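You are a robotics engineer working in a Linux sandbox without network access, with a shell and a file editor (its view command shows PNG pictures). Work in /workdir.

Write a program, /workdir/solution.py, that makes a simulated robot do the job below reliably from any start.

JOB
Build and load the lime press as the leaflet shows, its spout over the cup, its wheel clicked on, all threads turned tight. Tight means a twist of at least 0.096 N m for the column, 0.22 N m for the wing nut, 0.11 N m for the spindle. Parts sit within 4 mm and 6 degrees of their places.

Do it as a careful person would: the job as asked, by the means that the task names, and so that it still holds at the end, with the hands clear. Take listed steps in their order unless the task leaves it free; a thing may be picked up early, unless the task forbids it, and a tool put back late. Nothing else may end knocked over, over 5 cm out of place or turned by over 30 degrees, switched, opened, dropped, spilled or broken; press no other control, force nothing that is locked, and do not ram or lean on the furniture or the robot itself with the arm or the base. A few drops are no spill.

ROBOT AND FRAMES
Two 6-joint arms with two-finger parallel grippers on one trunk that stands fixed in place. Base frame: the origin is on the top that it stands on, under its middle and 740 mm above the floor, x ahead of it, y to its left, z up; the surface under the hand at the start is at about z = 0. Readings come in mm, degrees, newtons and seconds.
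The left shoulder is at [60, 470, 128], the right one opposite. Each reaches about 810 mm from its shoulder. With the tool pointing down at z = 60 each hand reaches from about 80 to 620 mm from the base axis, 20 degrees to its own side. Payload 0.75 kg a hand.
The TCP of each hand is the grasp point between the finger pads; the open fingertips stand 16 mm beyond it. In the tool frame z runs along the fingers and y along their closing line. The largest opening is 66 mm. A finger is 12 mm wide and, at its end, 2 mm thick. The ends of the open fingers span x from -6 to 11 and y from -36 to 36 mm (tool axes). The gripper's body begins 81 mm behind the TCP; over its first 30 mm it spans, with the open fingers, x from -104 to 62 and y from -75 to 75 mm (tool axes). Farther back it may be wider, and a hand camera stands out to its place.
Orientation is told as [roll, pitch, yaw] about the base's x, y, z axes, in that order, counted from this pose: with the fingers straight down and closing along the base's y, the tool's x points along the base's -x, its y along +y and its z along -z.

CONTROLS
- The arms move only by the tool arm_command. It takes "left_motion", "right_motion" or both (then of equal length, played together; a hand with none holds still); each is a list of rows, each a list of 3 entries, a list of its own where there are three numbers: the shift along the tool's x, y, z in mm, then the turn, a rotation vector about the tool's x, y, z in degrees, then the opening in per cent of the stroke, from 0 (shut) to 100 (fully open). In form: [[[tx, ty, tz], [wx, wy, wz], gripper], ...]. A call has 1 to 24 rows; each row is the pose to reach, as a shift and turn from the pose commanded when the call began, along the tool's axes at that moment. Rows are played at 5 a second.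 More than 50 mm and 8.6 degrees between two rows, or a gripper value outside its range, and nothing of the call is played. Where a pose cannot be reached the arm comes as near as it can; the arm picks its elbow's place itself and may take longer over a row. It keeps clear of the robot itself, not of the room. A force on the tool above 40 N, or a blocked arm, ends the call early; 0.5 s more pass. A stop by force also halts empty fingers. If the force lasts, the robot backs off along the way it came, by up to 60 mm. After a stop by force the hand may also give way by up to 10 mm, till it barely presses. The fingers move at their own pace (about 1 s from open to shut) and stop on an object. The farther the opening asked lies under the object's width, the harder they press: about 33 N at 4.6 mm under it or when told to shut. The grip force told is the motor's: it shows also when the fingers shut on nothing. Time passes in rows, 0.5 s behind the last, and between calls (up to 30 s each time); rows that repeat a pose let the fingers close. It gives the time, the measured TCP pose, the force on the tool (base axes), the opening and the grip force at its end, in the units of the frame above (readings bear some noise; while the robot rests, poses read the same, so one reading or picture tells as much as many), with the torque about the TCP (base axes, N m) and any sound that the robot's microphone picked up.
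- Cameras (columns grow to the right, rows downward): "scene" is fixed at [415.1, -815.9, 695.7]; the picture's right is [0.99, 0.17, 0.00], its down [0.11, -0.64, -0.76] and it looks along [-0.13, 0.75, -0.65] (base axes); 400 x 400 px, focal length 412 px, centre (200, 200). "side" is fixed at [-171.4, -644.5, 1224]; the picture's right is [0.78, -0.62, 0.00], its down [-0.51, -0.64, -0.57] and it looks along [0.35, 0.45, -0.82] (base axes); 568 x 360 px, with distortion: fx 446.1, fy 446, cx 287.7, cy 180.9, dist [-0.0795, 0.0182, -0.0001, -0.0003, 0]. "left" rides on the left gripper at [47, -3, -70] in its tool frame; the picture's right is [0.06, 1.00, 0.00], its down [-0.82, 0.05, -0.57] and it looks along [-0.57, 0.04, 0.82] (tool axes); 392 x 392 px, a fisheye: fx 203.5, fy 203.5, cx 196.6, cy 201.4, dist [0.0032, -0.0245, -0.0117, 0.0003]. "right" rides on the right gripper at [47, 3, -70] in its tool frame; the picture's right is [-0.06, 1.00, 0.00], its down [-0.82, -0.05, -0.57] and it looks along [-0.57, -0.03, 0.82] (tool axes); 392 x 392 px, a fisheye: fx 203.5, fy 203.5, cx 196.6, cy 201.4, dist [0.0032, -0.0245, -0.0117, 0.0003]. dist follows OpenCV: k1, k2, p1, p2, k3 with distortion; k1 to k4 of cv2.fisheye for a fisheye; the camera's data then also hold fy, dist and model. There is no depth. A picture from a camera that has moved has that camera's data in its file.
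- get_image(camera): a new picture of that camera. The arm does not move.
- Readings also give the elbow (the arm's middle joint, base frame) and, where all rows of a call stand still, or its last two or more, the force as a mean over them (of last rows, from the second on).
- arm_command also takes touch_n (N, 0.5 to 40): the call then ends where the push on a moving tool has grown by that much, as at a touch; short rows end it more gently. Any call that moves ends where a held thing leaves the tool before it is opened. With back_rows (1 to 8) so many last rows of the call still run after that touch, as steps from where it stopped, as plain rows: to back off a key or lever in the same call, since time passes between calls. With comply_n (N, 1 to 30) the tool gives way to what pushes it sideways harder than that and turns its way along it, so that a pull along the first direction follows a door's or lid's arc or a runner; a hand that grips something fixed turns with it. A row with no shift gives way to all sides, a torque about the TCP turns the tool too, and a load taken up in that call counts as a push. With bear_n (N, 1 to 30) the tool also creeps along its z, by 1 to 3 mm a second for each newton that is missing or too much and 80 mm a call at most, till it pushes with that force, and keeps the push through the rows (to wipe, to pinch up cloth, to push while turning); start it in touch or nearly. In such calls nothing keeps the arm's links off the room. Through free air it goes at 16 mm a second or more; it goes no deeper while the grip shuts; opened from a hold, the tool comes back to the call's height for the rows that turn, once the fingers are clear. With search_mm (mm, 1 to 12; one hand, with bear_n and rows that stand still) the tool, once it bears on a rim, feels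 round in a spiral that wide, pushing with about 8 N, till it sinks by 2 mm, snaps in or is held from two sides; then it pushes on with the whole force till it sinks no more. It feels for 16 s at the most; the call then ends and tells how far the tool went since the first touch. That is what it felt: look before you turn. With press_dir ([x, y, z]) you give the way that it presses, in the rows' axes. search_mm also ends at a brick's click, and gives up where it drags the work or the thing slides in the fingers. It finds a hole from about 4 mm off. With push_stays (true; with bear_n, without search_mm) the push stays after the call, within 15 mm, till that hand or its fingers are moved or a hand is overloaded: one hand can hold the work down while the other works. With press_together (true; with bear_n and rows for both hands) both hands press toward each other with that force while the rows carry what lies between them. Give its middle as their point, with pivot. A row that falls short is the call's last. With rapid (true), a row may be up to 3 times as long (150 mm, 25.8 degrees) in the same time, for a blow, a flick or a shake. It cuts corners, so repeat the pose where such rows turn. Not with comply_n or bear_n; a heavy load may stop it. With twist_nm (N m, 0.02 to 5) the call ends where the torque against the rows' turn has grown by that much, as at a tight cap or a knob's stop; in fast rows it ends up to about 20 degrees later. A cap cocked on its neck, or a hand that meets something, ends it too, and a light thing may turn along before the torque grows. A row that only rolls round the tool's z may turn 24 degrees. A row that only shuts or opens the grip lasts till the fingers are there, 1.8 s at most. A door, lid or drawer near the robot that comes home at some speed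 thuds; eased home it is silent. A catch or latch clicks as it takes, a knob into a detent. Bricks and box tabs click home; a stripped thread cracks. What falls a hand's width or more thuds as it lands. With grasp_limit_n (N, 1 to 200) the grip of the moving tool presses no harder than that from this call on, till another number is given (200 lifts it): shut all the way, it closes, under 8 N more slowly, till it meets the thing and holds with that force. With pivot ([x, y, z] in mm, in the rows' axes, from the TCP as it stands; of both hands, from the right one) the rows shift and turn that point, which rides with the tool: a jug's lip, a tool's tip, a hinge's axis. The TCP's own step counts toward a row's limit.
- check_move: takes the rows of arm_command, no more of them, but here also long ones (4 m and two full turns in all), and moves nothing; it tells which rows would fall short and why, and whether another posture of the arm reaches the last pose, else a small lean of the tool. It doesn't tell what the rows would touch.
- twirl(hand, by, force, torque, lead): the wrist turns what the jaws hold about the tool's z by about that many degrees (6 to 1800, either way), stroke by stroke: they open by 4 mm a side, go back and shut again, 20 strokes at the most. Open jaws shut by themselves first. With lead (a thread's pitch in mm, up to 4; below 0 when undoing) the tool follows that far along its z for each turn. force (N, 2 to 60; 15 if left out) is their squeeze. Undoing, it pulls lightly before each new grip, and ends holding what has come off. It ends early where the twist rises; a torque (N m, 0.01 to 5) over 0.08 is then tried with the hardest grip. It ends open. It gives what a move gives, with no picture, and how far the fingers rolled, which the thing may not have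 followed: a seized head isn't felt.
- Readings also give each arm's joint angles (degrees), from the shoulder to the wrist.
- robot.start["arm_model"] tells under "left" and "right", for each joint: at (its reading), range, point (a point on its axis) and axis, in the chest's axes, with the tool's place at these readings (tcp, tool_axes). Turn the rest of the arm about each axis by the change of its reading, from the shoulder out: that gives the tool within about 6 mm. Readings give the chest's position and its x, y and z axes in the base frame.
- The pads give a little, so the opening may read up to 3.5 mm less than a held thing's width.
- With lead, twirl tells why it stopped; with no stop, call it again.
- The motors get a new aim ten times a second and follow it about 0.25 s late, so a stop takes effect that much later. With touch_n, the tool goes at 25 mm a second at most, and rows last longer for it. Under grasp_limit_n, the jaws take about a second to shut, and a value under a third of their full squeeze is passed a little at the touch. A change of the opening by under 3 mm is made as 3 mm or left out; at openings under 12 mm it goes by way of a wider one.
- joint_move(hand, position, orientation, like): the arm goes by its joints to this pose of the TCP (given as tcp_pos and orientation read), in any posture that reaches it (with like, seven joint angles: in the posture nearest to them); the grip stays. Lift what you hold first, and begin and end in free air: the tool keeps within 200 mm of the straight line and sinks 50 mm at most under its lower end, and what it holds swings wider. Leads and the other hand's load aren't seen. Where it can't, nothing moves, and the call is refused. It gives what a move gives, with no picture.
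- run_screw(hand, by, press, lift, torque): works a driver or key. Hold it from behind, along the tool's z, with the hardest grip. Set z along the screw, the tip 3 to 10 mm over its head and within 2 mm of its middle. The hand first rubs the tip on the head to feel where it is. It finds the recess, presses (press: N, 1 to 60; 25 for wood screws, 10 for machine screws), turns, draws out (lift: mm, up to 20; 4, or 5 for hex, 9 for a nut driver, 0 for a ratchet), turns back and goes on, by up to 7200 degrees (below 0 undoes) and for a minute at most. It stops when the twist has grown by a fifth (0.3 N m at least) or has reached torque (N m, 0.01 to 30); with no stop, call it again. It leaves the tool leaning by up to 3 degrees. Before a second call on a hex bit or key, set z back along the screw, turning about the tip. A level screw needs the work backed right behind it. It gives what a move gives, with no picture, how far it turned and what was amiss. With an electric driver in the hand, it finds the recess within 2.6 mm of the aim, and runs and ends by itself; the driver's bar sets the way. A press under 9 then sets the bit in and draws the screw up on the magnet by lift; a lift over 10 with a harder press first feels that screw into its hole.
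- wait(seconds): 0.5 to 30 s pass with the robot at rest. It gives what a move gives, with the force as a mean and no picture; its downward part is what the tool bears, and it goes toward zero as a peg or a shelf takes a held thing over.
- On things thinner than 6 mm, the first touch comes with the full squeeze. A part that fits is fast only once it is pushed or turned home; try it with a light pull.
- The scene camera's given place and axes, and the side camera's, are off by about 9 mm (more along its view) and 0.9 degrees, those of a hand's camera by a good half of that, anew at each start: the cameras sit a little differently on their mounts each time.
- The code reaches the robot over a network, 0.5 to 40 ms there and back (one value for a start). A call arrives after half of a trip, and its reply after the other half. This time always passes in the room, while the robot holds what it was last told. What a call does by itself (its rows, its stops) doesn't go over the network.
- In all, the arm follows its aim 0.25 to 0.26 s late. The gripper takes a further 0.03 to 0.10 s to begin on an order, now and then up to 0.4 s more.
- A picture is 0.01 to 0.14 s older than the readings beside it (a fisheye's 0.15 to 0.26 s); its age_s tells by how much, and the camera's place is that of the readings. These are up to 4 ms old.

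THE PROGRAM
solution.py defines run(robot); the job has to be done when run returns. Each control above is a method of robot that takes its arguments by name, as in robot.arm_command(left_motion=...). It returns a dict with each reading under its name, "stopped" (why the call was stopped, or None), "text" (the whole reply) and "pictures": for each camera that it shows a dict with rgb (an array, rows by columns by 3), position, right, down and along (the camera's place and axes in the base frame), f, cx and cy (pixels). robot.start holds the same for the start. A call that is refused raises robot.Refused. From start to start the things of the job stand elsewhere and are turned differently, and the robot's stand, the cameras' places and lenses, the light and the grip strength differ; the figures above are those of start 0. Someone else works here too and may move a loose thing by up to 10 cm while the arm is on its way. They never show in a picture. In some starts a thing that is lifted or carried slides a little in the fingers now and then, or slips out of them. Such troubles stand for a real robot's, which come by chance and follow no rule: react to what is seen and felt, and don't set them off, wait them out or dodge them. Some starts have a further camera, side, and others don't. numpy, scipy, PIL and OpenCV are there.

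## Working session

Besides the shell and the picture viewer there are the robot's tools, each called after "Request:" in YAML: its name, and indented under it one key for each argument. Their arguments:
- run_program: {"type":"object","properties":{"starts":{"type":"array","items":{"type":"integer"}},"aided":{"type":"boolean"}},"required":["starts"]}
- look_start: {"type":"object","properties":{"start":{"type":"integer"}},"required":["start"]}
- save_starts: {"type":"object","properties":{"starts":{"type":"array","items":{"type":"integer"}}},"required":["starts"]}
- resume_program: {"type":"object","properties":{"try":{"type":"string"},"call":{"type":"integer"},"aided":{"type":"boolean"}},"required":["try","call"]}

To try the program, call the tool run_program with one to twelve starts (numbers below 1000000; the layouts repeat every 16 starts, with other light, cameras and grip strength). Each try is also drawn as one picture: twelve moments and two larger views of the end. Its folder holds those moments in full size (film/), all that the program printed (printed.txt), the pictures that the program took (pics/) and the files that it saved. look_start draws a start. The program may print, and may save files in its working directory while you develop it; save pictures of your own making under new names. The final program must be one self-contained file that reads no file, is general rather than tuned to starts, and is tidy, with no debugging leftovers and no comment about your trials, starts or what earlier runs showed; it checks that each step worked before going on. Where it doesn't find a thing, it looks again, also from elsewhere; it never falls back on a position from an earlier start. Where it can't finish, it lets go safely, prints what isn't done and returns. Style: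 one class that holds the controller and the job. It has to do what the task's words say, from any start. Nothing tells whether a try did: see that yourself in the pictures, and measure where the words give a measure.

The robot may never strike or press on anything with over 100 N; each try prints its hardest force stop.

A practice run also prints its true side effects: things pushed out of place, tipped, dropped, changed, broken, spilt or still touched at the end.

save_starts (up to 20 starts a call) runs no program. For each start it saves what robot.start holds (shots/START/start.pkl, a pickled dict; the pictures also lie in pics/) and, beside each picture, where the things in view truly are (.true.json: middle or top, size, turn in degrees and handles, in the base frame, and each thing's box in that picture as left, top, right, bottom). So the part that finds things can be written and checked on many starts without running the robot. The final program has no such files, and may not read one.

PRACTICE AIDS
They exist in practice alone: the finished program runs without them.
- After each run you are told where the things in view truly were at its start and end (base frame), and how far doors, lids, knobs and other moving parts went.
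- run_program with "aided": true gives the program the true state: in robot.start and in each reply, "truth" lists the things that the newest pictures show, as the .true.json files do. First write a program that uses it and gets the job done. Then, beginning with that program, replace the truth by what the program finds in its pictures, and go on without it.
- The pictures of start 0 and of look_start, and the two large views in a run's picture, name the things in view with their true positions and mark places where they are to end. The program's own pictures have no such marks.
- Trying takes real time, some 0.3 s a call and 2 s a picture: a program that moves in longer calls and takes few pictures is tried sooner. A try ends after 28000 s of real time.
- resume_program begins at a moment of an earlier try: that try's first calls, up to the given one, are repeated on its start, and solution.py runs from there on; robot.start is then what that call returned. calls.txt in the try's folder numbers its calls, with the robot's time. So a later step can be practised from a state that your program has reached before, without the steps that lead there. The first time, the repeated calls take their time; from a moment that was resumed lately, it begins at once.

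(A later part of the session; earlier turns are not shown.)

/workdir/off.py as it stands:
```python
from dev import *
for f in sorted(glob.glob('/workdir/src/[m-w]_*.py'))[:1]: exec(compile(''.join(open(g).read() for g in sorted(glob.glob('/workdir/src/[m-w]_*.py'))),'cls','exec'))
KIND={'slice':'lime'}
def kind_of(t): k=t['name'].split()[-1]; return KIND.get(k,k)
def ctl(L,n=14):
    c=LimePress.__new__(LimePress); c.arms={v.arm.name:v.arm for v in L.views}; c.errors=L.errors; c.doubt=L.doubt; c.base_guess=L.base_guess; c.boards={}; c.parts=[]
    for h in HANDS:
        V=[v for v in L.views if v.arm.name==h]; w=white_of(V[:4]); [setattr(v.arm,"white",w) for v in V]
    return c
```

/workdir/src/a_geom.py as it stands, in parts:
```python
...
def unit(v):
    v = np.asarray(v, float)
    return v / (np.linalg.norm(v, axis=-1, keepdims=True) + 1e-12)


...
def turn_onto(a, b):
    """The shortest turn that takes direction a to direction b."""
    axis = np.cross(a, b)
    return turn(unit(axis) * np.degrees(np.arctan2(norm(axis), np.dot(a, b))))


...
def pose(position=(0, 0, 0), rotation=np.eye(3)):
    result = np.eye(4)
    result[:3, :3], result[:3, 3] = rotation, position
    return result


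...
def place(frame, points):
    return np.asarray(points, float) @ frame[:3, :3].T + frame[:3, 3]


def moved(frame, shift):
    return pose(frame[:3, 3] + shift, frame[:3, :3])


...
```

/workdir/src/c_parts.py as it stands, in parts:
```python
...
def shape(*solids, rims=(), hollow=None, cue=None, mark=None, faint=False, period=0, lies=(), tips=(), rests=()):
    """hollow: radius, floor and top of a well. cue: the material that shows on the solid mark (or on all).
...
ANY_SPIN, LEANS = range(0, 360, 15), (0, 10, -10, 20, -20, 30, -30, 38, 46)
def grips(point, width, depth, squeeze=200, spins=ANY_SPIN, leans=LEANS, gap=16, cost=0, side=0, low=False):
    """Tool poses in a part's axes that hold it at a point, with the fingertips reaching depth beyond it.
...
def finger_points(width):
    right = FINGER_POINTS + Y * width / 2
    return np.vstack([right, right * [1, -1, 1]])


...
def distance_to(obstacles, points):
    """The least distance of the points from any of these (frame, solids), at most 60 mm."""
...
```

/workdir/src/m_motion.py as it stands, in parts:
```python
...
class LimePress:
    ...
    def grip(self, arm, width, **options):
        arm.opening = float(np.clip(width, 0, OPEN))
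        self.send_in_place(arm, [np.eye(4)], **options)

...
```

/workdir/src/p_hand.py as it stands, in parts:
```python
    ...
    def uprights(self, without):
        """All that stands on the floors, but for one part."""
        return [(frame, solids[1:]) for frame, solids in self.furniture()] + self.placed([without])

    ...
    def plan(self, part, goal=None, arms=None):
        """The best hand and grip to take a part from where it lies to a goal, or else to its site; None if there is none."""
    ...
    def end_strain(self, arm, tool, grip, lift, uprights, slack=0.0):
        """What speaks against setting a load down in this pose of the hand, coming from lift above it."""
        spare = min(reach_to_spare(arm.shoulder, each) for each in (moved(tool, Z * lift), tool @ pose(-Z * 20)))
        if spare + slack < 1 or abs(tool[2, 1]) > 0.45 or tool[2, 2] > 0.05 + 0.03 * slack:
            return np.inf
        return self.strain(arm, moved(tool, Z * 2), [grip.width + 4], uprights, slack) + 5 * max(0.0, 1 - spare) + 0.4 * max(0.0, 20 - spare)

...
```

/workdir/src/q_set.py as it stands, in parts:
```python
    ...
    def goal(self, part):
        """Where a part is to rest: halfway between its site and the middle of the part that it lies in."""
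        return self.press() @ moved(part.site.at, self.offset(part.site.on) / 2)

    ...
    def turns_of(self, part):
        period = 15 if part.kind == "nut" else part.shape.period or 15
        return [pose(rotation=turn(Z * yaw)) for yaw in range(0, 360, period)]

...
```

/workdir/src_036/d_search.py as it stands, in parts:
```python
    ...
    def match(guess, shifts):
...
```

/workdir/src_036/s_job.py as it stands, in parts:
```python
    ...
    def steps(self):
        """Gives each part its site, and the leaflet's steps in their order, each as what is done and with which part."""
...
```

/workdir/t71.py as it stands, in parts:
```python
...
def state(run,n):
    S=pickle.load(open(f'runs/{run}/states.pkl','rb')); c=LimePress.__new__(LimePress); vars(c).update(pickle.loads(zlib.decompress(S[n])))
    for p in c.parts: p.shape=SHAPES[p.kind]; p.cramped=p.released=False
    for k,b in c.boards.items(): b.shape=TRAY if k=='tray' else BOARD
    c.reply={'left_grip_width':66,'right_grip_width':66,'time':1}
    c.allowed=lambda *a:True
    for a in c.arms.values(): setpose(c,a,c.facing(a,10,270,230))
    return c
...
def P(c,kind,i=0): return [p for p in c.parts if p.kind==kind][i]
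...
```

```bash
cd /workdir && cat > t82.py <<'E'
from t71 import *
c=state('037_start74',165); c.steps(); d=P(c,'disc'); pan=P(c,'pan')
print('disc',d.frame)
g0=c.goal(d)
for lean in LEANS[:8]:
    g=grips(Z*5.5,50.6,4,gap=12,leans=(lean,),spins=(0,))[0]
    print(lean,[round(distance_to([(pan.frame,pan.shape.solids)],place(moved(g0,Z*2)@g.tool,finger_points(w))),1) for w in (50.6,54.1,54.6)], [round(distance_to([(pan.frame,pan.shape.solids)],place(g0@g.tool,finger_points(w))),1) for w in (50.6,54.1)])
R=turn_onto(Z,unit([0,.35,.94])); d.frame=pose(np.array([324.8,295.3,13.2])-R@d.shape.middle,R)
import itertools
up=c.uprights(d)
for arm in c.arms.values():
  for lean in LEANS[:8]:
    g=grips(Z*5.5,50.6,4,gap=12,leans=(lean,),spins=(0,))[0]
    print(arm.name,lean,min(c.end_strain(arm,g0@s@g.tool,g,20,up) for s in c.turns_of(d)))
p=c.plan(d); print(p.arm.name,p.grip.lean,p.cost)
E
python3 t82.py
```

```text
disc [[  1.     0.02   0.09 326.12]
 [ -0.03   0.99   0.13 294.57]
 [ -0.09  -0.13   0.99   3.83]
 [  0.     0.     0.     1.  ]]
0 [np.float64(3.5), np.float64(3.5), np.float64(3.5)] [np.float64(1.5), np.float64(1.5)]
10 [np.float64(2.5), np.float64(2.5), np.float64(2.5)] [np.float64(0.5), np.float64(0.5)]
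-10 [np.float64(2.9), np.float64(2.9), np.float64(2.9)] [np.float64(0.9), np.float64(0.9)]
20 [np.float64(1.7), np.float64(1.7), np.float64(1.7)] [np.float64(-0.3), np.float64(-0.3)]
-20 [np.float64(2.4), np.float64(2.4), np.float64(2.4)] [np.float64(0.4), np.float64(0.4)]
30 [np.float64(1.0), np.float64(1.0), np.float64(1.0)] [np.float64(-1.0), np.float64(-1.0)]
-30 [np.float64(2.0), np.float64(2.0), np.float64(2.0)] [np.float64(0.0), np.float64(0.0)]
38 [np.float64(0.7), np.float64(0.7), np.float64(0.7)] [np.float64(-1.3), np.float64(-1.3)]
left 0 inf
left 10 inf
left -10 inf
left 20 19.268392966715158
left -20 27.72005491801551
left 30 14.967729913403042
left -30 18.568460855455413
left 38 inf
right 0 7.738298025111969
right 10 10.796051472601354
right -10 9.68027031653417
right 20 13.479873183431192
right -20 13.692554333081253
right 30 18.307799501983443
right -30 15.734347901670079
right 38 inf
left -30 27.51669813074147
```

```bash
cd /workdir && sed -n '/== mark .* pan/,/TRUE stack disc/p' runs/037_start78/printed.txt | cut -c1-170 | head -70; echo; sed -n '/== mark .* pan/,/TRUE stack disc/p' runs/035_start58/printed.txt | cut -c1-170 | head -50
```

```text
== mark 151 t=221 wall=385 pan
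  spout 0.70 1.0 ([14.0, 0.0, 66.0], -89.0, 0)
TRUE aim pan ([14.0, 0.0, 66.0], -89.0, 0) [([356.0, -80.0, 30.0], -90.0, 0)]
== mark 156 t=227 wall=390 pan
  measure disc [367.4 298.4  13.8] [-0.02, 0.34, 0.94] support 0.94 colour 0.93
  plan disc left lean 20 w 50.6 cost 26
  last look 0.95 0.97 [-0.1  0.1  0.2 -0.1  0.   0. ] [-0.2  0.1  0.2 -0.1  0.  -0. ]
  grasp [ 0.9 -0.1 -0.5 -0.1 -0.4 -0.2] w 49.9 f 31.1 [1.6, -0.7, 1.2]
  hold 0.68 141 [-0.3  0.2 -0.1 -0.1 -1.5  0. ]
  poke [0. 0. 0.] at [ 0.9 -1.6 15.3] reached -2.3 [1.6, -2.0, 4.8]
  poke [3.9 2.2 0. ] at [-0.6  3.  10.5] reached -6.7 [2.1, -7.0, 3.3]
  poke [ 2.4 -3.2 -4. ] at [ 0.   0.6 11.9] reached 3.8 [3.0, -3.7, 8.3]
  poke [ 3.5 -2.6 -4. ] at [ 0.1 -0.2 12. ] reached 4.0 [1.5, -5.3, 8.8]
  poke [ 2.4 -1.9 -4. ] at [-0.4  1.  11.5] reached 2.3 [0.0, -1.0, 9.4]
  poke [ 1.3 -2.6 -4. ] at [ 0.5 -2.  10.3] reached 1.1 [1.5, -4.0, 9.2]
  poke [ 1.3 -3.9 -4. ] at [ 1.4 -2.  16.3] reached 2.5 [1.8, -2.2, 8.4]
  poke [ 2.4 -4.5 -4. ] at [-0.5  1.5  9.7] reached 1.7 [0.3, -2.0, 9.6]
  poke [ 3.5 -3.9 -4. ] at [ 1.5  0.2 14.6] reached 2.6 [2.9, -4.1, 7.6]
the disc does not go into its place.
  hold 0.59 133 [ 0.3 -0.2 -0.3  0.5  8.  -0.2]
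  hold 0.62 134 [ 0.4  0.1 -1.4 -0.2  0.4  0.1]
  poke [0. 0. 0.] at [ 0.4 -0.9 14.5] reached -5.4 [-0.2, -0.3, 2.6]
  inspect disc 0.74 0.76 [0.7 1.3] [ 1.5  1.5 -1.5  0.6  0. ]
TRUE stack disc ([23.0, 1.0, 67.0], 9.0, 0) [([356.0, -80.0, 30.0], -90.0, 0)]
== mark 432 t=592 wall=747 pan
  measure column [ 464.3 -250.5   96.6] [-0.0, -0.0, 1.0] support 0.53 colour 0.83
  plan column right lean 10 w 19.2 cost 3
  last look 0.44 0.36 [ 0.9  0.3 -0.   0.1 -0.3 -0.1] [ 0.1 -0.1 -0.1 -0.  -0.  -0. ]
  grasp [ 0.4  0.8 -0.8 -0.   0.1  0.2] w 17.9 f 31.3 [0.3, -1.0, 5.4]
  hold 0.52 182 [ 1.2 -1.1  2.   0.5  1.  -0.1]
  poke [0. 0. 0.] at [ 2.7  0.5 20.1] reached -8.2 [3.6, 5.3, 0.3]
  wind column right lean 5.5 start -90 friction 0.04
  stroke 0 gone 179 left 4.4 M 0.04 w 18.3 [-1.9  0.4 -1.7] ([22.0, 70.0, 106.0], 127.0, 0)
  stroke 1 gone 179 left 3.8 M 0.06 w 18.3 [-1.6  0.4 -0.2] ([22.0, 70.0, 105.0], -49.0, 0)
  stroke 2 gone 179 left 3.1 M 0.07 w 18.3 [-3.3  1.5 -0.8] ([22.0, 70.0, 105.0], 134.0, 0)
  stroke 3 gone 179 left 2.5 M 0.04 w 18.2 [-1.9  0.6 -7.4] ([22.0, 70.0, 104.0], -44.0, 0)
  stroke 4 gone 179 left 1.9 M 0.09 w 18.2 [-2.4  1.3 -5.8] ([22.0, 70.0, 104.0], 137.0, 0)
  stroke 5 gone 179 left 1.3 M 0.08 w 18.2 [-2.5  0.7 -3.6] ([22.0, 70.0, 103.0], -43.0, 0)
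  stroke 6 gone 180 left 0.6 M 0.06 w 18.2 [-3.4  1.2  0. ] ([22.0, 70.0, 102.0], 138.0, 0)
  stroke 7 gone 179 left 0.0 M 0.09 w 18.3 [-3.4  1.1  4.3] ([22.0, 70.0, 102.0], -42.0, 0)
  [554 763s] stopped in row 3 (right hand): the torque grew by the amount asked
  stroke 8 gone 16 left 0.0 M -0.17 w 18.4 [-0.4 -1.2 -3.5] ([22.0, 70.0, 102.0], -62.0, 0)
  tight [0.2, 0.23, 0.24, 0.14, 0.16] w 18.0 ([22.0, 70.0, 102.0], -71.0, 0)
TRUE fasten column ([22.0, 70.0, 102.0], -71.0, 0) [([356.0, -80.0, 30.0], -90.0, 0)]
== mark 571 t=782 wall=967 column
  measure column [ 468.  -310.6   95.6] [-0.0, 0.0, 1.0] support 0.45 colour 0.78
  plan column right lean 0 w 19.2 cost 0
  last look 0.45 0.41 [ 0.9  0.2  0.4  0.1 -0.3 -0.1] [ 0.2  0.2 -0.4  0.1  0.  -0. ]
  grasp [-0.5  0.2 -1.1 -0.3  0.   0.2] w 17.9 f 31.0 [1.0, -0.3, 4.1]
  hold 0.68 162 [ 0.7 -0.7 -0.5  0.3  0.7 -0. ]
  poke [0. 0. 0.] at [-1.1 -0.  17.8] reached -0.2 [2.1, 1.3, 11.4]
  poke [ 0.1  0.1 -0.2] at [-0.2 -0.4 18.7] reached -8.2 [-0.8, 1.2, 0.0]
  hold 0.68 162 [ 1.7  0.4 -0.5 -0.2  0.8  0. ]
  wind column right lean 0.5 start -90 friction 0.05
  stroke 0 gone 179 left 4.4 M 0.05 w 18.2 [-2.4  0.9  0.2] ([22.0, -70.0, 106.0], 125.0, 0)
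  stroke 1 gone 179 left 3.8 M 0.01 w 18.2 [-1.9  0.8  0.3] ([22.0, -70.0, 105.0], -54.0, 0)
  stroke 2 gone 179 left 3.1 M 0.07 w 18.2 [-3.3  1.8  1.2] ([22.0, -70.0, 105.0], 128.0, 0)
  stroke 3 gone 179 left 2.5 M 0.08 w 18.2 [-2.8  1.   1.2] ([22.0, -70.0, 104.0], -52.0, 0)
  stroke 4 gone 179 left 1.9 M 0.07 w 18.2 [-2.9  1.5  1.5] ([22.0, -70.0, 104.0], 128.0, 0)
  stroke 5 gone 179 left 1.3 M 0.09 w 18.2 [-3.2  2.1  1.5] ([22.0, -70.0, 103.0], -51.0, 0)
  stroke 6 gone 180 left 0.6 M 0.07 w 18.2 [-0.8  0.3 -0.7] ([22.0, -70.0, 102.0], 128.0, 0)
  [678 928s] stopped in row 16 (right hand): the torque grew by the amount asked
  stroke 7 gone 171 left 0.1 M -0.16 w 18.4 [-0.9 -0.1  1.3] ([22.0, -70.0, 102.0], -48.0, 0)
  tight [0.19, 0.2, 0.19, 0.1, 0.17] w 17.9 ([22.0, -70.0, 102.0], -56.0, 0)
TRUE fasten column ([22.0, -70.0, 102.0], -56.0, 0) [([356.0, -80.0, 30.0], -90.0, 0)]
== mark 695 t=945 wall=1157 column
  measure crossbar [ 401.2 -340.3   34.3] [-0.0, -0.0, 1.0] support 0.68 colour 0.88
  plan crossbar right lean 0 w 30 cost 5
  last look 0.67 0.67 [-0.1  0.1  0.1  0.2 -0.7  0. ] [-0.3  0.1 -0.   0.1  0.   0.1]
  grasp [-0.2  0.5 -0.3  0.1  0.1 -0.1] w 29.7 f 31.6 [-1.4, 0.1, 0.2]

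== mark 193 t=276 wall=416 pan
  spout 0.71 8.7 ([14.0, -2.0, 66.0], -82.0, 0)
  swing right 15 cost 17
  spout 0.65 1.1 ([13.0, 0.0, 66.0], -89.0, 0)
TRUE aim pan ([13.0, 0.0, 66.0], -89.0, 0)
== mark 221 t=315 wall=450 pan
  measure disc [325.4 294.5  14.2] [-0.02, 0.36, 0.93] support 0.82 colour 0.93
  plan disc left lean -30 w 50.6 cost 28
  last look 0.85 0.91 [ 0.1  0.   0.5  0.3  0.2 -0.4] [ 0.2 -0.2  0.3 -0.  -0.   0. ]
  grasp [-0.3 -0.   0.1  0.   0.1  0. ] w 49.0 f 32.6 [1.0, -0.6, -0.3]
  hold 0.86 142 [ 0.1 -0.1 -0.2 -0.1  1.5 -0. ]
  poke [0. 0. 0.] at [ 0.8 -0.6 11.8] reached -1.2 [-2.0, 5.3, 9.3]
  poke [ 0.  -0.  -1.2] at [-0.6  0.6 11.1] reached -4.6 [0.1, 2.0, 8.5]
  inspect disc 0.15 0.25 [7.4 0.8] [  7.4  12.4 -12.4   3.    0. ]
the disc does not sit in its place.
  measure disc [374.1 -89.4  72.7] [0.14, 0.18, 0.97] support 0.26 colour 0.00
  measure disc [368.   70.    4.2] [-0.01, 0.27, 0.96] support 0.41 colour 0.47
  measure disc [361.2  71.8  10.3] [-0.0, -0.0, 1.0] support 0.50 colour 0.42
  measure disc [356.3  83.2   2.9] [0.19, 0.18, 0.96] support 0.36 colour 0.66
  measure disc [365.4 103.7  30.3] [-0.0, -0.0, 1.0] support 0.49 colour 0.97
  measure disc [ 444.4 -373.8   13.7] [0.26, 0.01, 0.97] support 0.13 colour 0.00
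  measure disc [ 342.8 -223.4   11.1] [0.0, -0.0, 1.0] support 0.41 colour 0.01
  measure disc [ 343.8 -525.5   14. ] [-0.0, 0.27, 0.96] support 0.56 colour 0.73
  measure disc [ 340.5 -513.5   16.9] [0.18, 0.18, 0.97] support 0.01 colour 0.00
  measure disc [ 451.8 -434.9    4.3] [0.0, 0.0, 1.0] support 0.81 colour 0.05
  measure disc [ 240.3 -486.7   10.7] [-0.0, 0.0, 1.0] support 0.12 colour 0.00
  measure disc [ 439.3 -351.9   34.5] [0.04, -0.03, 1.0] support 0.17 colour 0.00
  measure disc [ 209.3 -315.7   10. ] [-0.08, 0.09, 0.99] support 0.67 colour 0.68
  measure disc [ 207.8 -318.3    8.4] [0.0, -0.0, 1.0] support 0.09 colour 0.00
  measure disc [ 152.9 -443.9   22.3] [-0.29, 0.06, 0.96] support 0.29 colour 0.84
  measure disc [  61.9 -234.5   22.7] [-0.26, -0.2, 0.94] support 0.12 colour 0.16
  measure disc [112.  -92.2  13.8] [-0.0, -0.0, 1.0] support 0.00 colour 0.00
  measure disc [ 105.6 -249.5    8. ] [0.0, -0.0, 1.0] support 0.46 colour 0.69
  measure disc [ 110.1 -252.5   14. ] [0.0, 0.0, 1.0] support 0.00 colour 0.00
  measure disc [ 114.4 -389.5   19.7] [-0.17, -0.16, 0.97] support 0.33 colour 0.84
  measure disc [ -46.6 -251.5   12.8] [-0.33, -0.0, 0.94] support 0.20 colour 0.14
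  measure disc [ -31.9 -286.5    6. ] [-0.38, 0.0, 0.93] support 0.05 colour 0.00
  measure disc [ -51.1 -420.6   30.2] [-0.07, -0.12, 0.99] support 0.38 colour 0.89
  measure disc [   3.1 -382.8   21.3] [0.2, -0.15, 0.97] support 0.28 colour 0.85
  measure disc [ -15.3 -267.3   35. ] [0.28, -0.0, 0.96] support 0.03 colour 0.00
  measure disc [-21.4 289.6   7.5] [-0.28, -0.0, 0.96] support 0.04 colour 0.00
  measure disc [ 77.6 349.8 -10.4] [-0.0, -0.0, 1.0] support 0.15 colour 0.04
  measure disc [ 81.2 368.5  23.5] [-0.05, 0.28, 0.96] support 0.31 colour 0.88
  measure disc [-56.4 191.   30.7] [-0.27, 0.06, 0.96] support 0.11 colour 0.00
  measure disc [356.5  93.2  32.1] [0.28, 0.01, 0.96] support 0.42 colour 0.58
  measure disc [364.6 103.2  32.9] [0.22, -0.27, 0.94] support 0.58 colour 0.98
  plan disc left lean 30 w 50.6 cost 23
  last look 0.57 0.59 [ 0.4  0.4 -0.4  0.7  0.5  0.1] [ 0.1  0.2  0.2  0.1 -0.  -0.1]
  grasp [ 4.7 -1.9  7.5 -1.1 -0.9  0. ] w 63.0 f 0.0 [1.6, 1.2, 15.2]
the disc is not in the fingers.
```

```bash
cd /workdir && grep -n "mark 836" -A75 runs/037_start78/printed.txt | cut -c1-190
```

```text
164:== mark 836 t=1126 wall=1385 washer
165-  measure nut [ 334.6 -324.7   23.8] [-0.0, 0.0, 1.0] support 0.74 colour 0.90
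166-  plan nut right lean 20 w 15.6 cost 11
167-  last look 0.77 0.83 [ 0.2  0.1 -0.3  0.3 -0.2  0. ] [ 0.1 -0.  -0.1  0.1 -0.  -0.1]
168-  grasp [-0.5  0.1 -0.4  0.2 -0.1  0.1] w 14.9 f 30.5 [1.6, -0.6, 5.0]
169-  hold 0.61 76 [-0.3 -0.1  0.9  0.3  3.1  0.1]
170-  poke [0. 0. 0.] at [ 0.5 -0.5 15.7] reached -5.0 [2.4, 3.5, 6.0]
171-  poke [-3.9  2.2  0. ] at [-0.3 -0.3 16.4] reached 1.6 [-1.0, -0.6, 7.9]
172-  poke [-0.6 -0.8  1.6] at [ 2.   0.7 18. ] reached -6.6 [1.4, 0.1, 2.8]
173-  wind nut right lean 9.0 start -5 friction 0.02
174-    regrip [ 0.2 -0.2  1.1] [-0.7 -0.3 -3.4]
175-  stroke 0 gone 165 left 6.9 M 0.05 w 15.0 [2.3 0.5 4.6] ([24.0, 68.0, 196.0], 76.0, 16)
176-    regrip [ 1.2 -0.6  1. ] [-1.3  0.9 -0.8]
177-  missed 13.2 [-1.3  0.9 -0.8]
178-  [904 1215s] heard: thud
179-    regrip [ 0.5  0.6 -0.2] [ 1.5  1.2 -2.8]
180-  missed 11.2 [ 1.5  1.2 -2.8]
181-    regrip [-1.9  0.7 -0.9] [-1.1  1.4 -3.3]
182-  missed 11.2 [-1.1  1.4 -3.3]
183-    regrip [ 0.  -0.5  1.3] [-0.3 -0.5  3.8]
184-  missed 11.2 [-0.3 -0.5  3.8]
185-    regrip [-0.3 -0.  -0.8] [ 0.6  1.1 -2.7]
186-  missed 11.2 [ 0.6  1.1 -2.7]
187-the nut is not on its thread.
188-  measure nut [373.3  -8.9 179. ] [-0.04, 0.07, 1.0] support 0.40 colour 0.00
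189-  measure nut [ 485.  -212.4    3.7] [-0.0, 0.0, 1.0] support 0.44 colour 0.09
190-  measure nut [ 478.6 -200.4   30.5] [0.0, 0.0, 1.0] support 0.36 colour 0.05
191-  measure nut [ 72.9 102.4  10.3] [0.0, 0.0, 1.0] support 0.00 colour 0.00
192-  measure nut [102.6  -8.   15.4] [-0.16, -0.17, 0.97] support 0.03 colour 0.00
193-  measure nut [ 67.9 102.3  10.3] [0.0, 0.0, 1.0] support 0.00 colour 0.00
194-  measure nut [421.5 -51.9  26.6] [0.77, -0.39, -0.5] support 0.49 colour 0.82
195-  measure nut [423.7 -51.1  27.9] [0.68, -0.57, -0.45] support 0.56 colour 0.93
196-  measure nut [425.4 -53.4  29.8] [0.71, -0.47, -0.52] support 0.59 colour 0.94
197-no hand can take the nut to its place.
198-  measure nut [424.1 -51.5  28.3] [0.69, -0.55, -0.48] support 0.61 colour 0.95
199-  measure nut [423.8 -51.6  28.8] [0.57, -0.52, -0.63] support 0.59 colour 0.90
200-no hand can take the nut to its place.
201-  measure nut [424.  -51.6  28.2] [0.73, -0.52, -0.45] support 0.62 colour 0.93
202-  measure nut [425.3 -53.   29.4] [0.73, -0.49, -0.48] support 0.62 colour 0.95
203-no hand can take the nut to its place.
204-  measure nut [425.6 -53.2  29.5] [0.74, -0.5, -0.45] support 0.63 colour 0.95
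205-  measure nut [426.2 -54.2  30.3] [0.75, -0.5, -0.43] support 0.60 colour 0.92
206-no hand can take the nut to its place.
207-  measure nut [426.5 -54.1  30.4] [0.76, -0.48, -0.43] support 0.63 colour 0.93
208-  measure nut [425.5 -53.5  30. ] [0.76, -0.49, -0.43] support 0.58 colour 0.93
209-no hand can take the nut to its place.
210-  measure nut [424.8 -52.3  28.8] [0.74, -0.52, -0.43] support 0.63 colour 0.95
211-  measure nut [424.  -51.3  28. ] [0.68, -0.55, -0.5] support 0.61 colour 0.94
212-no hand can take the nut to its place.
213-                                                                                                                                                                                          
214-FAILED the nut cannot be fitted
```

```bash
cd /workdir && for r in runs/03[357]_start*; do python3 - "$r" <<'E'
import sys,re
t=open(sys.argv[1]+'/printed.txt').read().split('\n')
out=[];cur=None
for l in t:
    m=re.match(r'  wind (\w+) (\w+) lean ([\d.]+)',l)
    if m: cur=[m.group(1)[:3]+m.group(2)[0]+m.group(3),0,[]]; out.append(cur)
    elif l.startswith('  stroke') and cur: cur[1]+=1
    elif l.startswith('  missed') and cur: cur[2].append('%d:%s'%(cur[1],l.split()[1]))
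print(sys.argv[1][5:],' | '.join('%s %d %s'%(a,b,' '.join(c)) for a,b,c in out if c))
E
done
```

```text
033_start16 
033_start17 nutl0.5 13 12:20.3 | spir11.9 0 0:23.0 0:23.0 0:23.0 0:23.0 0:23.2
033_start18 nutl0.3 13 6:20.4
033_start20 
033_start21 
033_start23 nutr9.1 14 2:20.4 5:17.4
033_start24 nutr0.5 13 6:20.4
033_start25 
033_start27 nutl0.3 13 6:20.8 8:20.3 11:20.5 | spil13.5 11 1:25.5
033_start28 
033_start30 
033_start31 
035_start48 
035_start49 nutl0.3 14 13:20.4
035_start50 
035_start51 nutr0.4 13 5:20.8
035_start52 nutr10.1 12 1:17.9 1:17.9 1:18.2 4:17.9 4:17.9 6:17.6 8:17.6 9:36.1 9:36.4 11:13.4 12:11.8 12:18.8
035_start53 
035_start54 
035_start55 nutr8.2 13 8:31.2 8:34.3
035_start56 nutl0.4 13 5:20.4 6:20.4 7:20.4
035_start57 nutl0.4 0 0:10.8 0:10.8 0:10.8 0:10.8 0:10.8
035_start58 
035_start62 nutr8.3 1 1:10.9 1:10.9 1:10.9 1:10.9 1:10.9 | nutr8.3 6 6:11.6 6:11.6 6:11.2 6:11.6 6:10.9 | nutl10.4 6 3:17.7 6:35.4 6:35.0 6:18.4 6:18.4 6:18.4 6:18.4 6:18.4 | nutr0.5 0 0:17.0 0:17.3 0:12.6 0:10.9 0:10.9
037_start65 nutl3.0 13 1:20.4 4:20.4 9:20.4 9:20.4 11:20.4 | spir11.0 0 0:23.3 0:24.1 0:23.7 0:24.4 0:24.4
037_start67 nutl0.3 13 12:20.7 | nutr2.3 5 5:11.0 | nutr6.0 8 0:38.0 | spil12.8 11 10:25.0
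037_start68 nutr12.3 12 6:23.2 6:17.7 6:30.0 6:17.9 8:17.7 9:30.2 9:17.9 9:11.8 9:18.1 10:13.3 | spil7.1 0 0:23.4 0:24.9 0:24.7 0:23.8 0:23.8
037_start69 
037_start71 nutr10.6 13 2:17.8 10:17.8 10:17.8
037_start72 nutr1.6 13 4:20.2 6:20.5
037_start74 
037_start76 
037_start77 
037_start78 nutr9.0 1 1:13.2 1:11.2 1:11.2 1:11.2 1:11.2
037_start84 nutr12.2 13 1:18.4 9:18.0 12:18.2
037_start94 nutr10.4 14 4:32.0 4:33.9 8:29.6 10:24.2 10:35.9 10:24.6 10:37.1 12:17.6 12:17.6 12:17.6 12:17.6
```

```bash
cd /workdir && grep -n "wind nut" -A62 runs/037_start71/printed.txt | cut -c1-170 | head -130
```

```text
216:  wind nut right lean 10.6 start -95 friction 0.03
217-    regrip [ 1.   0.9 -2.5] [ 1.2  0.  -5.4]
218-  [1047 1356s] stopped in row 3 (right hand): the torque grew by the amount asked
219-  stroke 0 gone 26 left 7.4 M -0.08 w 15.2 [ 0.2 -0.9 -5.4] ([22.0, 70.0, 189.0], 124.0, 0)
220-  not tight [0.02, 0.06, 0.02, 0.04, 0.04, 0.06] w 14.8 ([22.0, 70.0, 189.0], 101.0, 0)
221-    regrip [ 0.1 -0.3 -0.4] [-0.7 -0.6 -0.2]
222-  stroke 1 gone 179 left 6.7 M 0.03 w 15.5 [-0.7  1.6  0.1] ([22.0, 70.0, 188.0], -81.0, 0)
223-    regrip [-0.9  1.1 -3. ] [-1.8  1.1 -6.2]
224-  missed 17.8 [-1.8  1.1 -6.2]
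225-    regrip [-0.2  0.3  1.1] [-0.9  0.7 -1.9]
226-  stroke 2 gone 179 left 6.1 M 0.07 w 15.2 [-0.2 -0.5 -1.5] ([22.0, 71.0, 187.0], 90.0, 0)
227-    regrip [-0.7  0.1  0.1] [-0.9  0.   0.1]
228-  stroke 3 gone 179 left 5.5 M 0.02 w 15.2 [-0.7  0.2  0.1] ([22.0, 70.0, 187.0], -93.0, 0)
229-    regrip [-0.1  0.1 -1.2] [-0.2 -0.3 -1.8]
230-  stroke 4 gone 179 left 4.8 M 0.04 w 15.2 [ 0.  -0.4 -1.6] ([22.0, 70.0, 186.0], 88.0, 0)
231-    regrip [ 0.4  0.9 -0.8] [-0.6  0.6 -1.4]
232-  stroke 5 gone 179 left 4.2 M 0.07 w 15.2 [ 0.1 -1.2 -1.4] ([22.0, 71.0, 185.0], -91.0, 0)
233-    regrip [-0.   0.8 -2.3] [-0.3 -0.  -1.6]
234-  [1122 1464s] stopped in row 5 (right hand): the torque grew by the amount asked
235-  stroke 6 gone 89 left 3.9 M -0.07 w 14.8 [ 0.8 -0.9 -1.2] ([22.0, 70.0, 185.0], -177.0, 0)
236-  not tight [0.11, 0.05, 0.12, 0.09, 0.11, 0.05, 0.1, 0.05, 0.07, 0.04, 0.08, 0.05, 0.08, 0.05, 0.06, 0.06, 0.04, 0.07] w 15.2 ([23.0, 70.0, 185.0], 110.0, 0)
237-    regrip [0.4 1.1 4.1] [-1.  -0.6  5.2]
238-  stroke 7 gone 179 left 3.0 M 0.11 w 15.2 [ 0.7 -2.2  4.7] ([23.0, 71.0, 184.0], -69.0, 0)
239-    regrip [-0.2 -1.2  0.3] [ 0.4 -1.2 -1.2]
240-  stroke 8 gone 179 left 2.4 M 0.04 w 15.5 [-0.1 -0.4 -1.3] ([22.0, 70.0, 184.0], 110.0, 0)
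241-    regrip [-0.4  0.3 -1. ] [-0.2 -0.1 -0.8]
242-  [1171 1525s] stopped in row 5 (right hand): the torque grew by the amount asked
243-  stroke 9 gone 87 left 2.1 M -0.03 w 14.8 [ 0.7 -0.3 -1.4] ([22.0, 70.0, 183.0], 26.0, 0)
244-  not tight [0.09, 0.07, 0.07, 0.12, 0.12, 0.13, 0.11, 0.12, 0.11, 0.13, 0.07, 0.11, 0.08, 0.11, 0.08, 0.02, 0.08, 0.06, 0.08, 0.05, 0.07, 0.08, 0.03, 0.07, 0.06, 0.0
245-    regrip [-0.4  0.  -0.8] [-1.5  0.  -3.3]
246-  missed 17.8 [-1.5  0.  -3.3]
247-    regrip [ 0.6  0.9 -1.5] [-3.1  3.6 -2.7]
248-  missed 17.8 [-3.1  3.6 -2.7]
249-    regrip [ 0.1 -0.7  3.7] [-0.4 -0.3  4.4]
250-  stroke 10 gone 179 left 1.1 M 0.07 w 14.8 [ 0.8 -2.2  4.4] ([23.0, 71.0, 182.0], 95.0, 0)
251-    regrip [ 0.2 -0.2  0.3] [ 0.  -0.2  0.5]
252-  stroke 11 gone 179 left 0.5 M 0.06 w 15.2 [ 0.9 -1.7  0.5] ([23.0, 71.0, 182.0], -86.0, 0)
253-    regrip [-1.  -0.6 -0.5] [ 0.  -1.1  0.2]
254-  [1250 1630s] stopped in row 12 (right hand): the torque grew by the amount asked
255-  stroke 12 gone 113 left 0.1 M -0.09 w 15.2 [ 0.6 -1.2  0.1] ([22.0, 70.0, 181.0], 163.0, 0)
256-    regrip [ 0.3  0.9 -1.7] [ 0.6 -1.1 -1.2]
257-  tight [0.13, 0.15, 0.21, 0.2, 0.25, 0.24, 0.19, 0.12, 0.14, 0.08, 0.11, 0.18, 0.23, 0.2, 0.18, 0.24, 0.35] w 15.5 ([22.0, 70.0, 181.0], 144.0, 0)
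258-TRUE fasten nut ([22.0, 70.0, 181.0], 143.0, 0) [([356.0, -80.0, 30.0], -90.0, 0)]
259-== mark 1280 t=1661 wall=2312 nut
260-  measure nut [ 318.2 -309.7   22.5] [0.0, 0.0, 1.0] support 0.79 colour 0.91
261-  plan nut right lean 0 w 39 cost 1
262-  last look 0.79 0.81 [ 0.2 -0.1 -0.1 -0.3  0.  -0.1] [ 0.2 -0.1 -0.  -0.   0.   0. ]
263-  grasp [-0.1  0.3 -0.6  0.1 -0.2  0. ] w 38.1 f 32.9 [-0.1, -0.9, 1.2]
264-  hold 0.73 84 [-0.8  0.2  2.  -1.  -0.6 -0.4]
265-  poke [0. 0. 0.] at [ 0.5  0.2 15.6] reached -7.1 [0.4, -1.7, 5.5]
266:  wind nut right lean 0.4 start -90 friction 0.03
267-    regrip [0.4 0.  0.2] [-0.3 -0.7  0.2]
268-  stroke 0 gone 179 left 6.9 M 0.09 w 14.8 [ 0.9 -1.9  0.3] ([22.0, -69.0, 188.0], 135.0, 0)
269-    regrip [-0.1 -0.2  0.1] [-0.7 -0.5 -0.6]
270-  stroke 1 gone 179 left 6.3 M 0.03 w 14.8 [ 1.1 -2.4 -0.7] ([22.0, -70.0, 188.0], -45.0, 0)
271-    regrip [-0.9 -0.6  0.4] [-0.7 -0.4  0.5]
272-  stroke 2 gone 179 left 5.6 M 0.05 w 14.8 [ 1.  -1.7  0.6] ([22.0, -70.0, 187.0], 135.0, 0)
273-    regrip [ 0.  -0.1 -0.3] [-0.4 -0.5 -0.2]
274-  stroke 3 gone 179 left 5.0 M 0.05 w 14.8 [ 1.  -1.5 -0. ] ([22.0, -69.0, 186.0], -45.0, 0)
275-    regrip [0.5 0.2 0. ] [-0.1 -0.5  0.2]
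276-  stroke 4 gone 179 left 4.4 M 0.10 w 14.8 [ 1.4 -1.9  0.3] ([22.0, -69.0, 186.0], 135.0, 0)
277-    regrip [-0.7  0.3  0.3] [-0.7  0.2  0.3]
278-  stroke 5 gone 179 left 3.8 M 0.05 w 14.8 [ 1.9 -2.4  0.2] ([22.0, -69.0, 185.0], -45.0, 0)
279-    regrip [ 0.4  0.8 -0.2] [-0.6 -0.6 -0.4]
280-  stroke 6 gone 179 left 3.1 M 0.08 w 14.8 [ 2.  -2.6 -0.6] ([22.0, -69.0, 184.0], 135.0, 0)
281-    regrip [-0.  -0.  -1.2] [-0.5 -0.6 -1.4]
282-  stroke 7 gone 179 left 2.5 M 0.05 w 14.8 [ 1.5 -2.4 -1.9] ([22.0, -69.0, 184.0], -45.0, 0)
283-    regrip [-0.   0.4  0.6] [-0.5 -0.1  0.5]
284-  stroke 8 gone 179 left 1.9 M 0.08 w 14.8 [ 1.8 -1.6 -0.1] ([22.0, -69.0, 183.0], 135.0, 0)
285-    regrip [-0.4  0.4 -0.4] [-0.8 -0.1 -0.3]
286-  stroke 9 gone 179 left 1.3 M 0.08 w 14.8 [ 1.7 -1.9 -0.5] ([22.0, -69.0, 183.0], -45.0, 0)
287-    regrip [-0.3  0.7 -0.1] [-0.2  0.1 -0.3]
288-  stroke 10 gone 179 left 0.7 M 0.09 w 14.8 [ 1.8 -2.1 -0.9] ([22.0, -70.0, 182.0], 135.0, 0)
289-    regrip [-0.7  0.4 -0.9] [-1.6  0.5 -1.4]
290-  [1431 1883s] stopped in row 16 (right hand): the torque grew by the amount asked
291-  stroke 11 gone 178 left 0.0 M -0.12 w 14.8 [ 2.6 -2.8 -1.8] ([22.0, -70.0, 181.0], -45.0, 0)
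292-    regrip [0.1 1.4 1.4] [-0.1 -0.5  1.9]
293-  tight [0.2, 0.16, 0.09, 0.13, 0.08, 0.14, 0.2, 0.22, 0.21, 0.14, 0.13, 0.22, 0.32] w 14.8 ([22.0, -70.0, 181.0], -53.0, 0)
294-TRUE fasten nut ([22.0, -70.0, 181.0], -53.0, 0) [([356.0, -80.0, 30.0], -90.0, 0)]
295-== mark 1457 t=1910 wall=2691 nut
296-  measure spindle [ 527.6 -368.4   19.2] [-0.75, -0.56, 0.36] support -0.02 colour 0.03
297-  measure spindle [ 546.  -314.8   12.1] [-0.31, 0.94, 0.16] support 0.44 colour 0.51
298-  measure spindle [ 545.6 -316.5   12.3] [-0.32, 0.93, 0.16] support 0.49 colour 0.57
299-  measure spindle [ 546.  -316.8   12.2] [-0.32, 0.93, 0.16] support 0.51 colour 0.55
300-  nudge [-0.7  0.7  0. ] [ 571.1 -353.9   18.5] cost 75
301-  measure spindle [ 521.9 -305.9   13.5] [-0.35, 0.92, 0.16] support 0.51 colour 0.55
302-  plan spindle right lean 46 w 28 cost 29
303-  last look 0.47 0.48 [-0.3  0.5  1.1 -0.1 -0.  -0.4] [ 0.1  0.2 -0.1 -0.  -0.  -0.1]
304-  grasp [ 0.5  0.3  0.   0.1 -0.4  0.2] w 27.0 f 32.2 [-1.8, 0.2, 3.6]
305-  hold 0.78 157 [-2.6  0.5  2.7 -0.4  0.1  0.5]
306-  poke [-5.2  3.   0. ] at [ 1.4  1.  25.4] reached 1.4 [0.4, 1.4, 7.8]
307-  poke [-0.5 -0.8  1.4] at [ 0.  -0.5 25.3] reached -0.4 [0.4, 1.0, 7.4]
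308-  poke [1.2 0.2 1.4] at [-0.3 -0.  26.3] reached -0.6 [0.6, -0.7, 6.3]
309-  poke [-0.5  1.2  1.4] at [-0.7  1.4 25.1] reached -0.8 [-0.1, 0.6, 6.7]
310-  poke [-2.2  0.2  1.4] at [-0.4 -0.1 24.5] reached -0.4 [-0.3, 0.3, 6.1]
311-  poke [-2.2 -1.8  1.4] at [ 0.7 -1.9 24.6] reached -0.6 [1.4, 0.6, 7.2]
312-  poke [-0.5 -2.8  1.4] at [ 0.4 -0.6 25.9] reached -0.5 [0.6, -0.2, 7.8]
313-  poke [ 1.2 -1.8  1.4] at [ 0.8  1.1 26.6] reached -0.5 [-0.1, -0.9, 7.0]
314-the spindle does not go into its place.
315-  hold 0.68 161 [ 3.1 -0.9 -4.2  0.6  5.5 -0.6]
316-  poke [-5.2  2.9  0. ] at [-0.3  0.6 24.8] reached 1.8 [-0.9, -1.0, 6.3]
317-  poke [-0.7 -1.2  1.8] at [-0.5  0.1 25.4] reached -2.4 [5.0, 5.7, 3.1]
318-  wind spindle right lean 1.0 start -90 friction 0.04
319-  stroke 0 gone 180 left 17.5 M 0.03 w 27.4 [ 0.7 -1.  -2.3] ([22.0, 1.0, 208.0], 172.0, 0)
320-  stroke 1 gone 180 left 15.0 M 0.05 w 27.4 [-0.4 -0.7  1.1] ([22.0, 1.0, 206.0], -9.0, 0)
321-  stroke 2 gone 179 left 12.5 M 0.08 w 27.4 [0.1 0.1 0. ] ([23.0, 2.0, 203.0], 171.0, 0)
322-  stroke 3 gone 179 left 10.0 M 0.10 w 27.4 [ 0.   0.1 -1. ] ([22.0, 1.0, 201.0], -8.0, 0)
323-  stroke 4 gone 179 left 7.5 M 0.06 w 27.4 [-0.3  0.3 -0.8] ([22.0, 1.0, 198.0], 171.0, 0)
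324-  stroke 5 gone 179 left 5.1 M 0.08 w 27.4 [-0.1  0.3 -0.9] ([22.0, 2.0, 196.0], -9.0, 0)
325-  stroke 6 gone 179 left 2.6 M 0.08 w 27.4 [-0.5  0.2 -0.9] ([22.0, 1.0, 193.0], 172.0, 0)
326-  [1668 2180s] stopped in row 16 (right hand): the torque grew by the amount asked
327-  stroke 7 gone 165 left 0.3 M -0.22 w 27.4 [-0.  0.  1.] ([22.0, 1.0, 191.0], 3.0, 0)
328-  tight [0.2, 0.21, 0.3, 0.26, 0.37] w 27.0 ([22.0, 1.0, 191.0], -8.0, 0)
```

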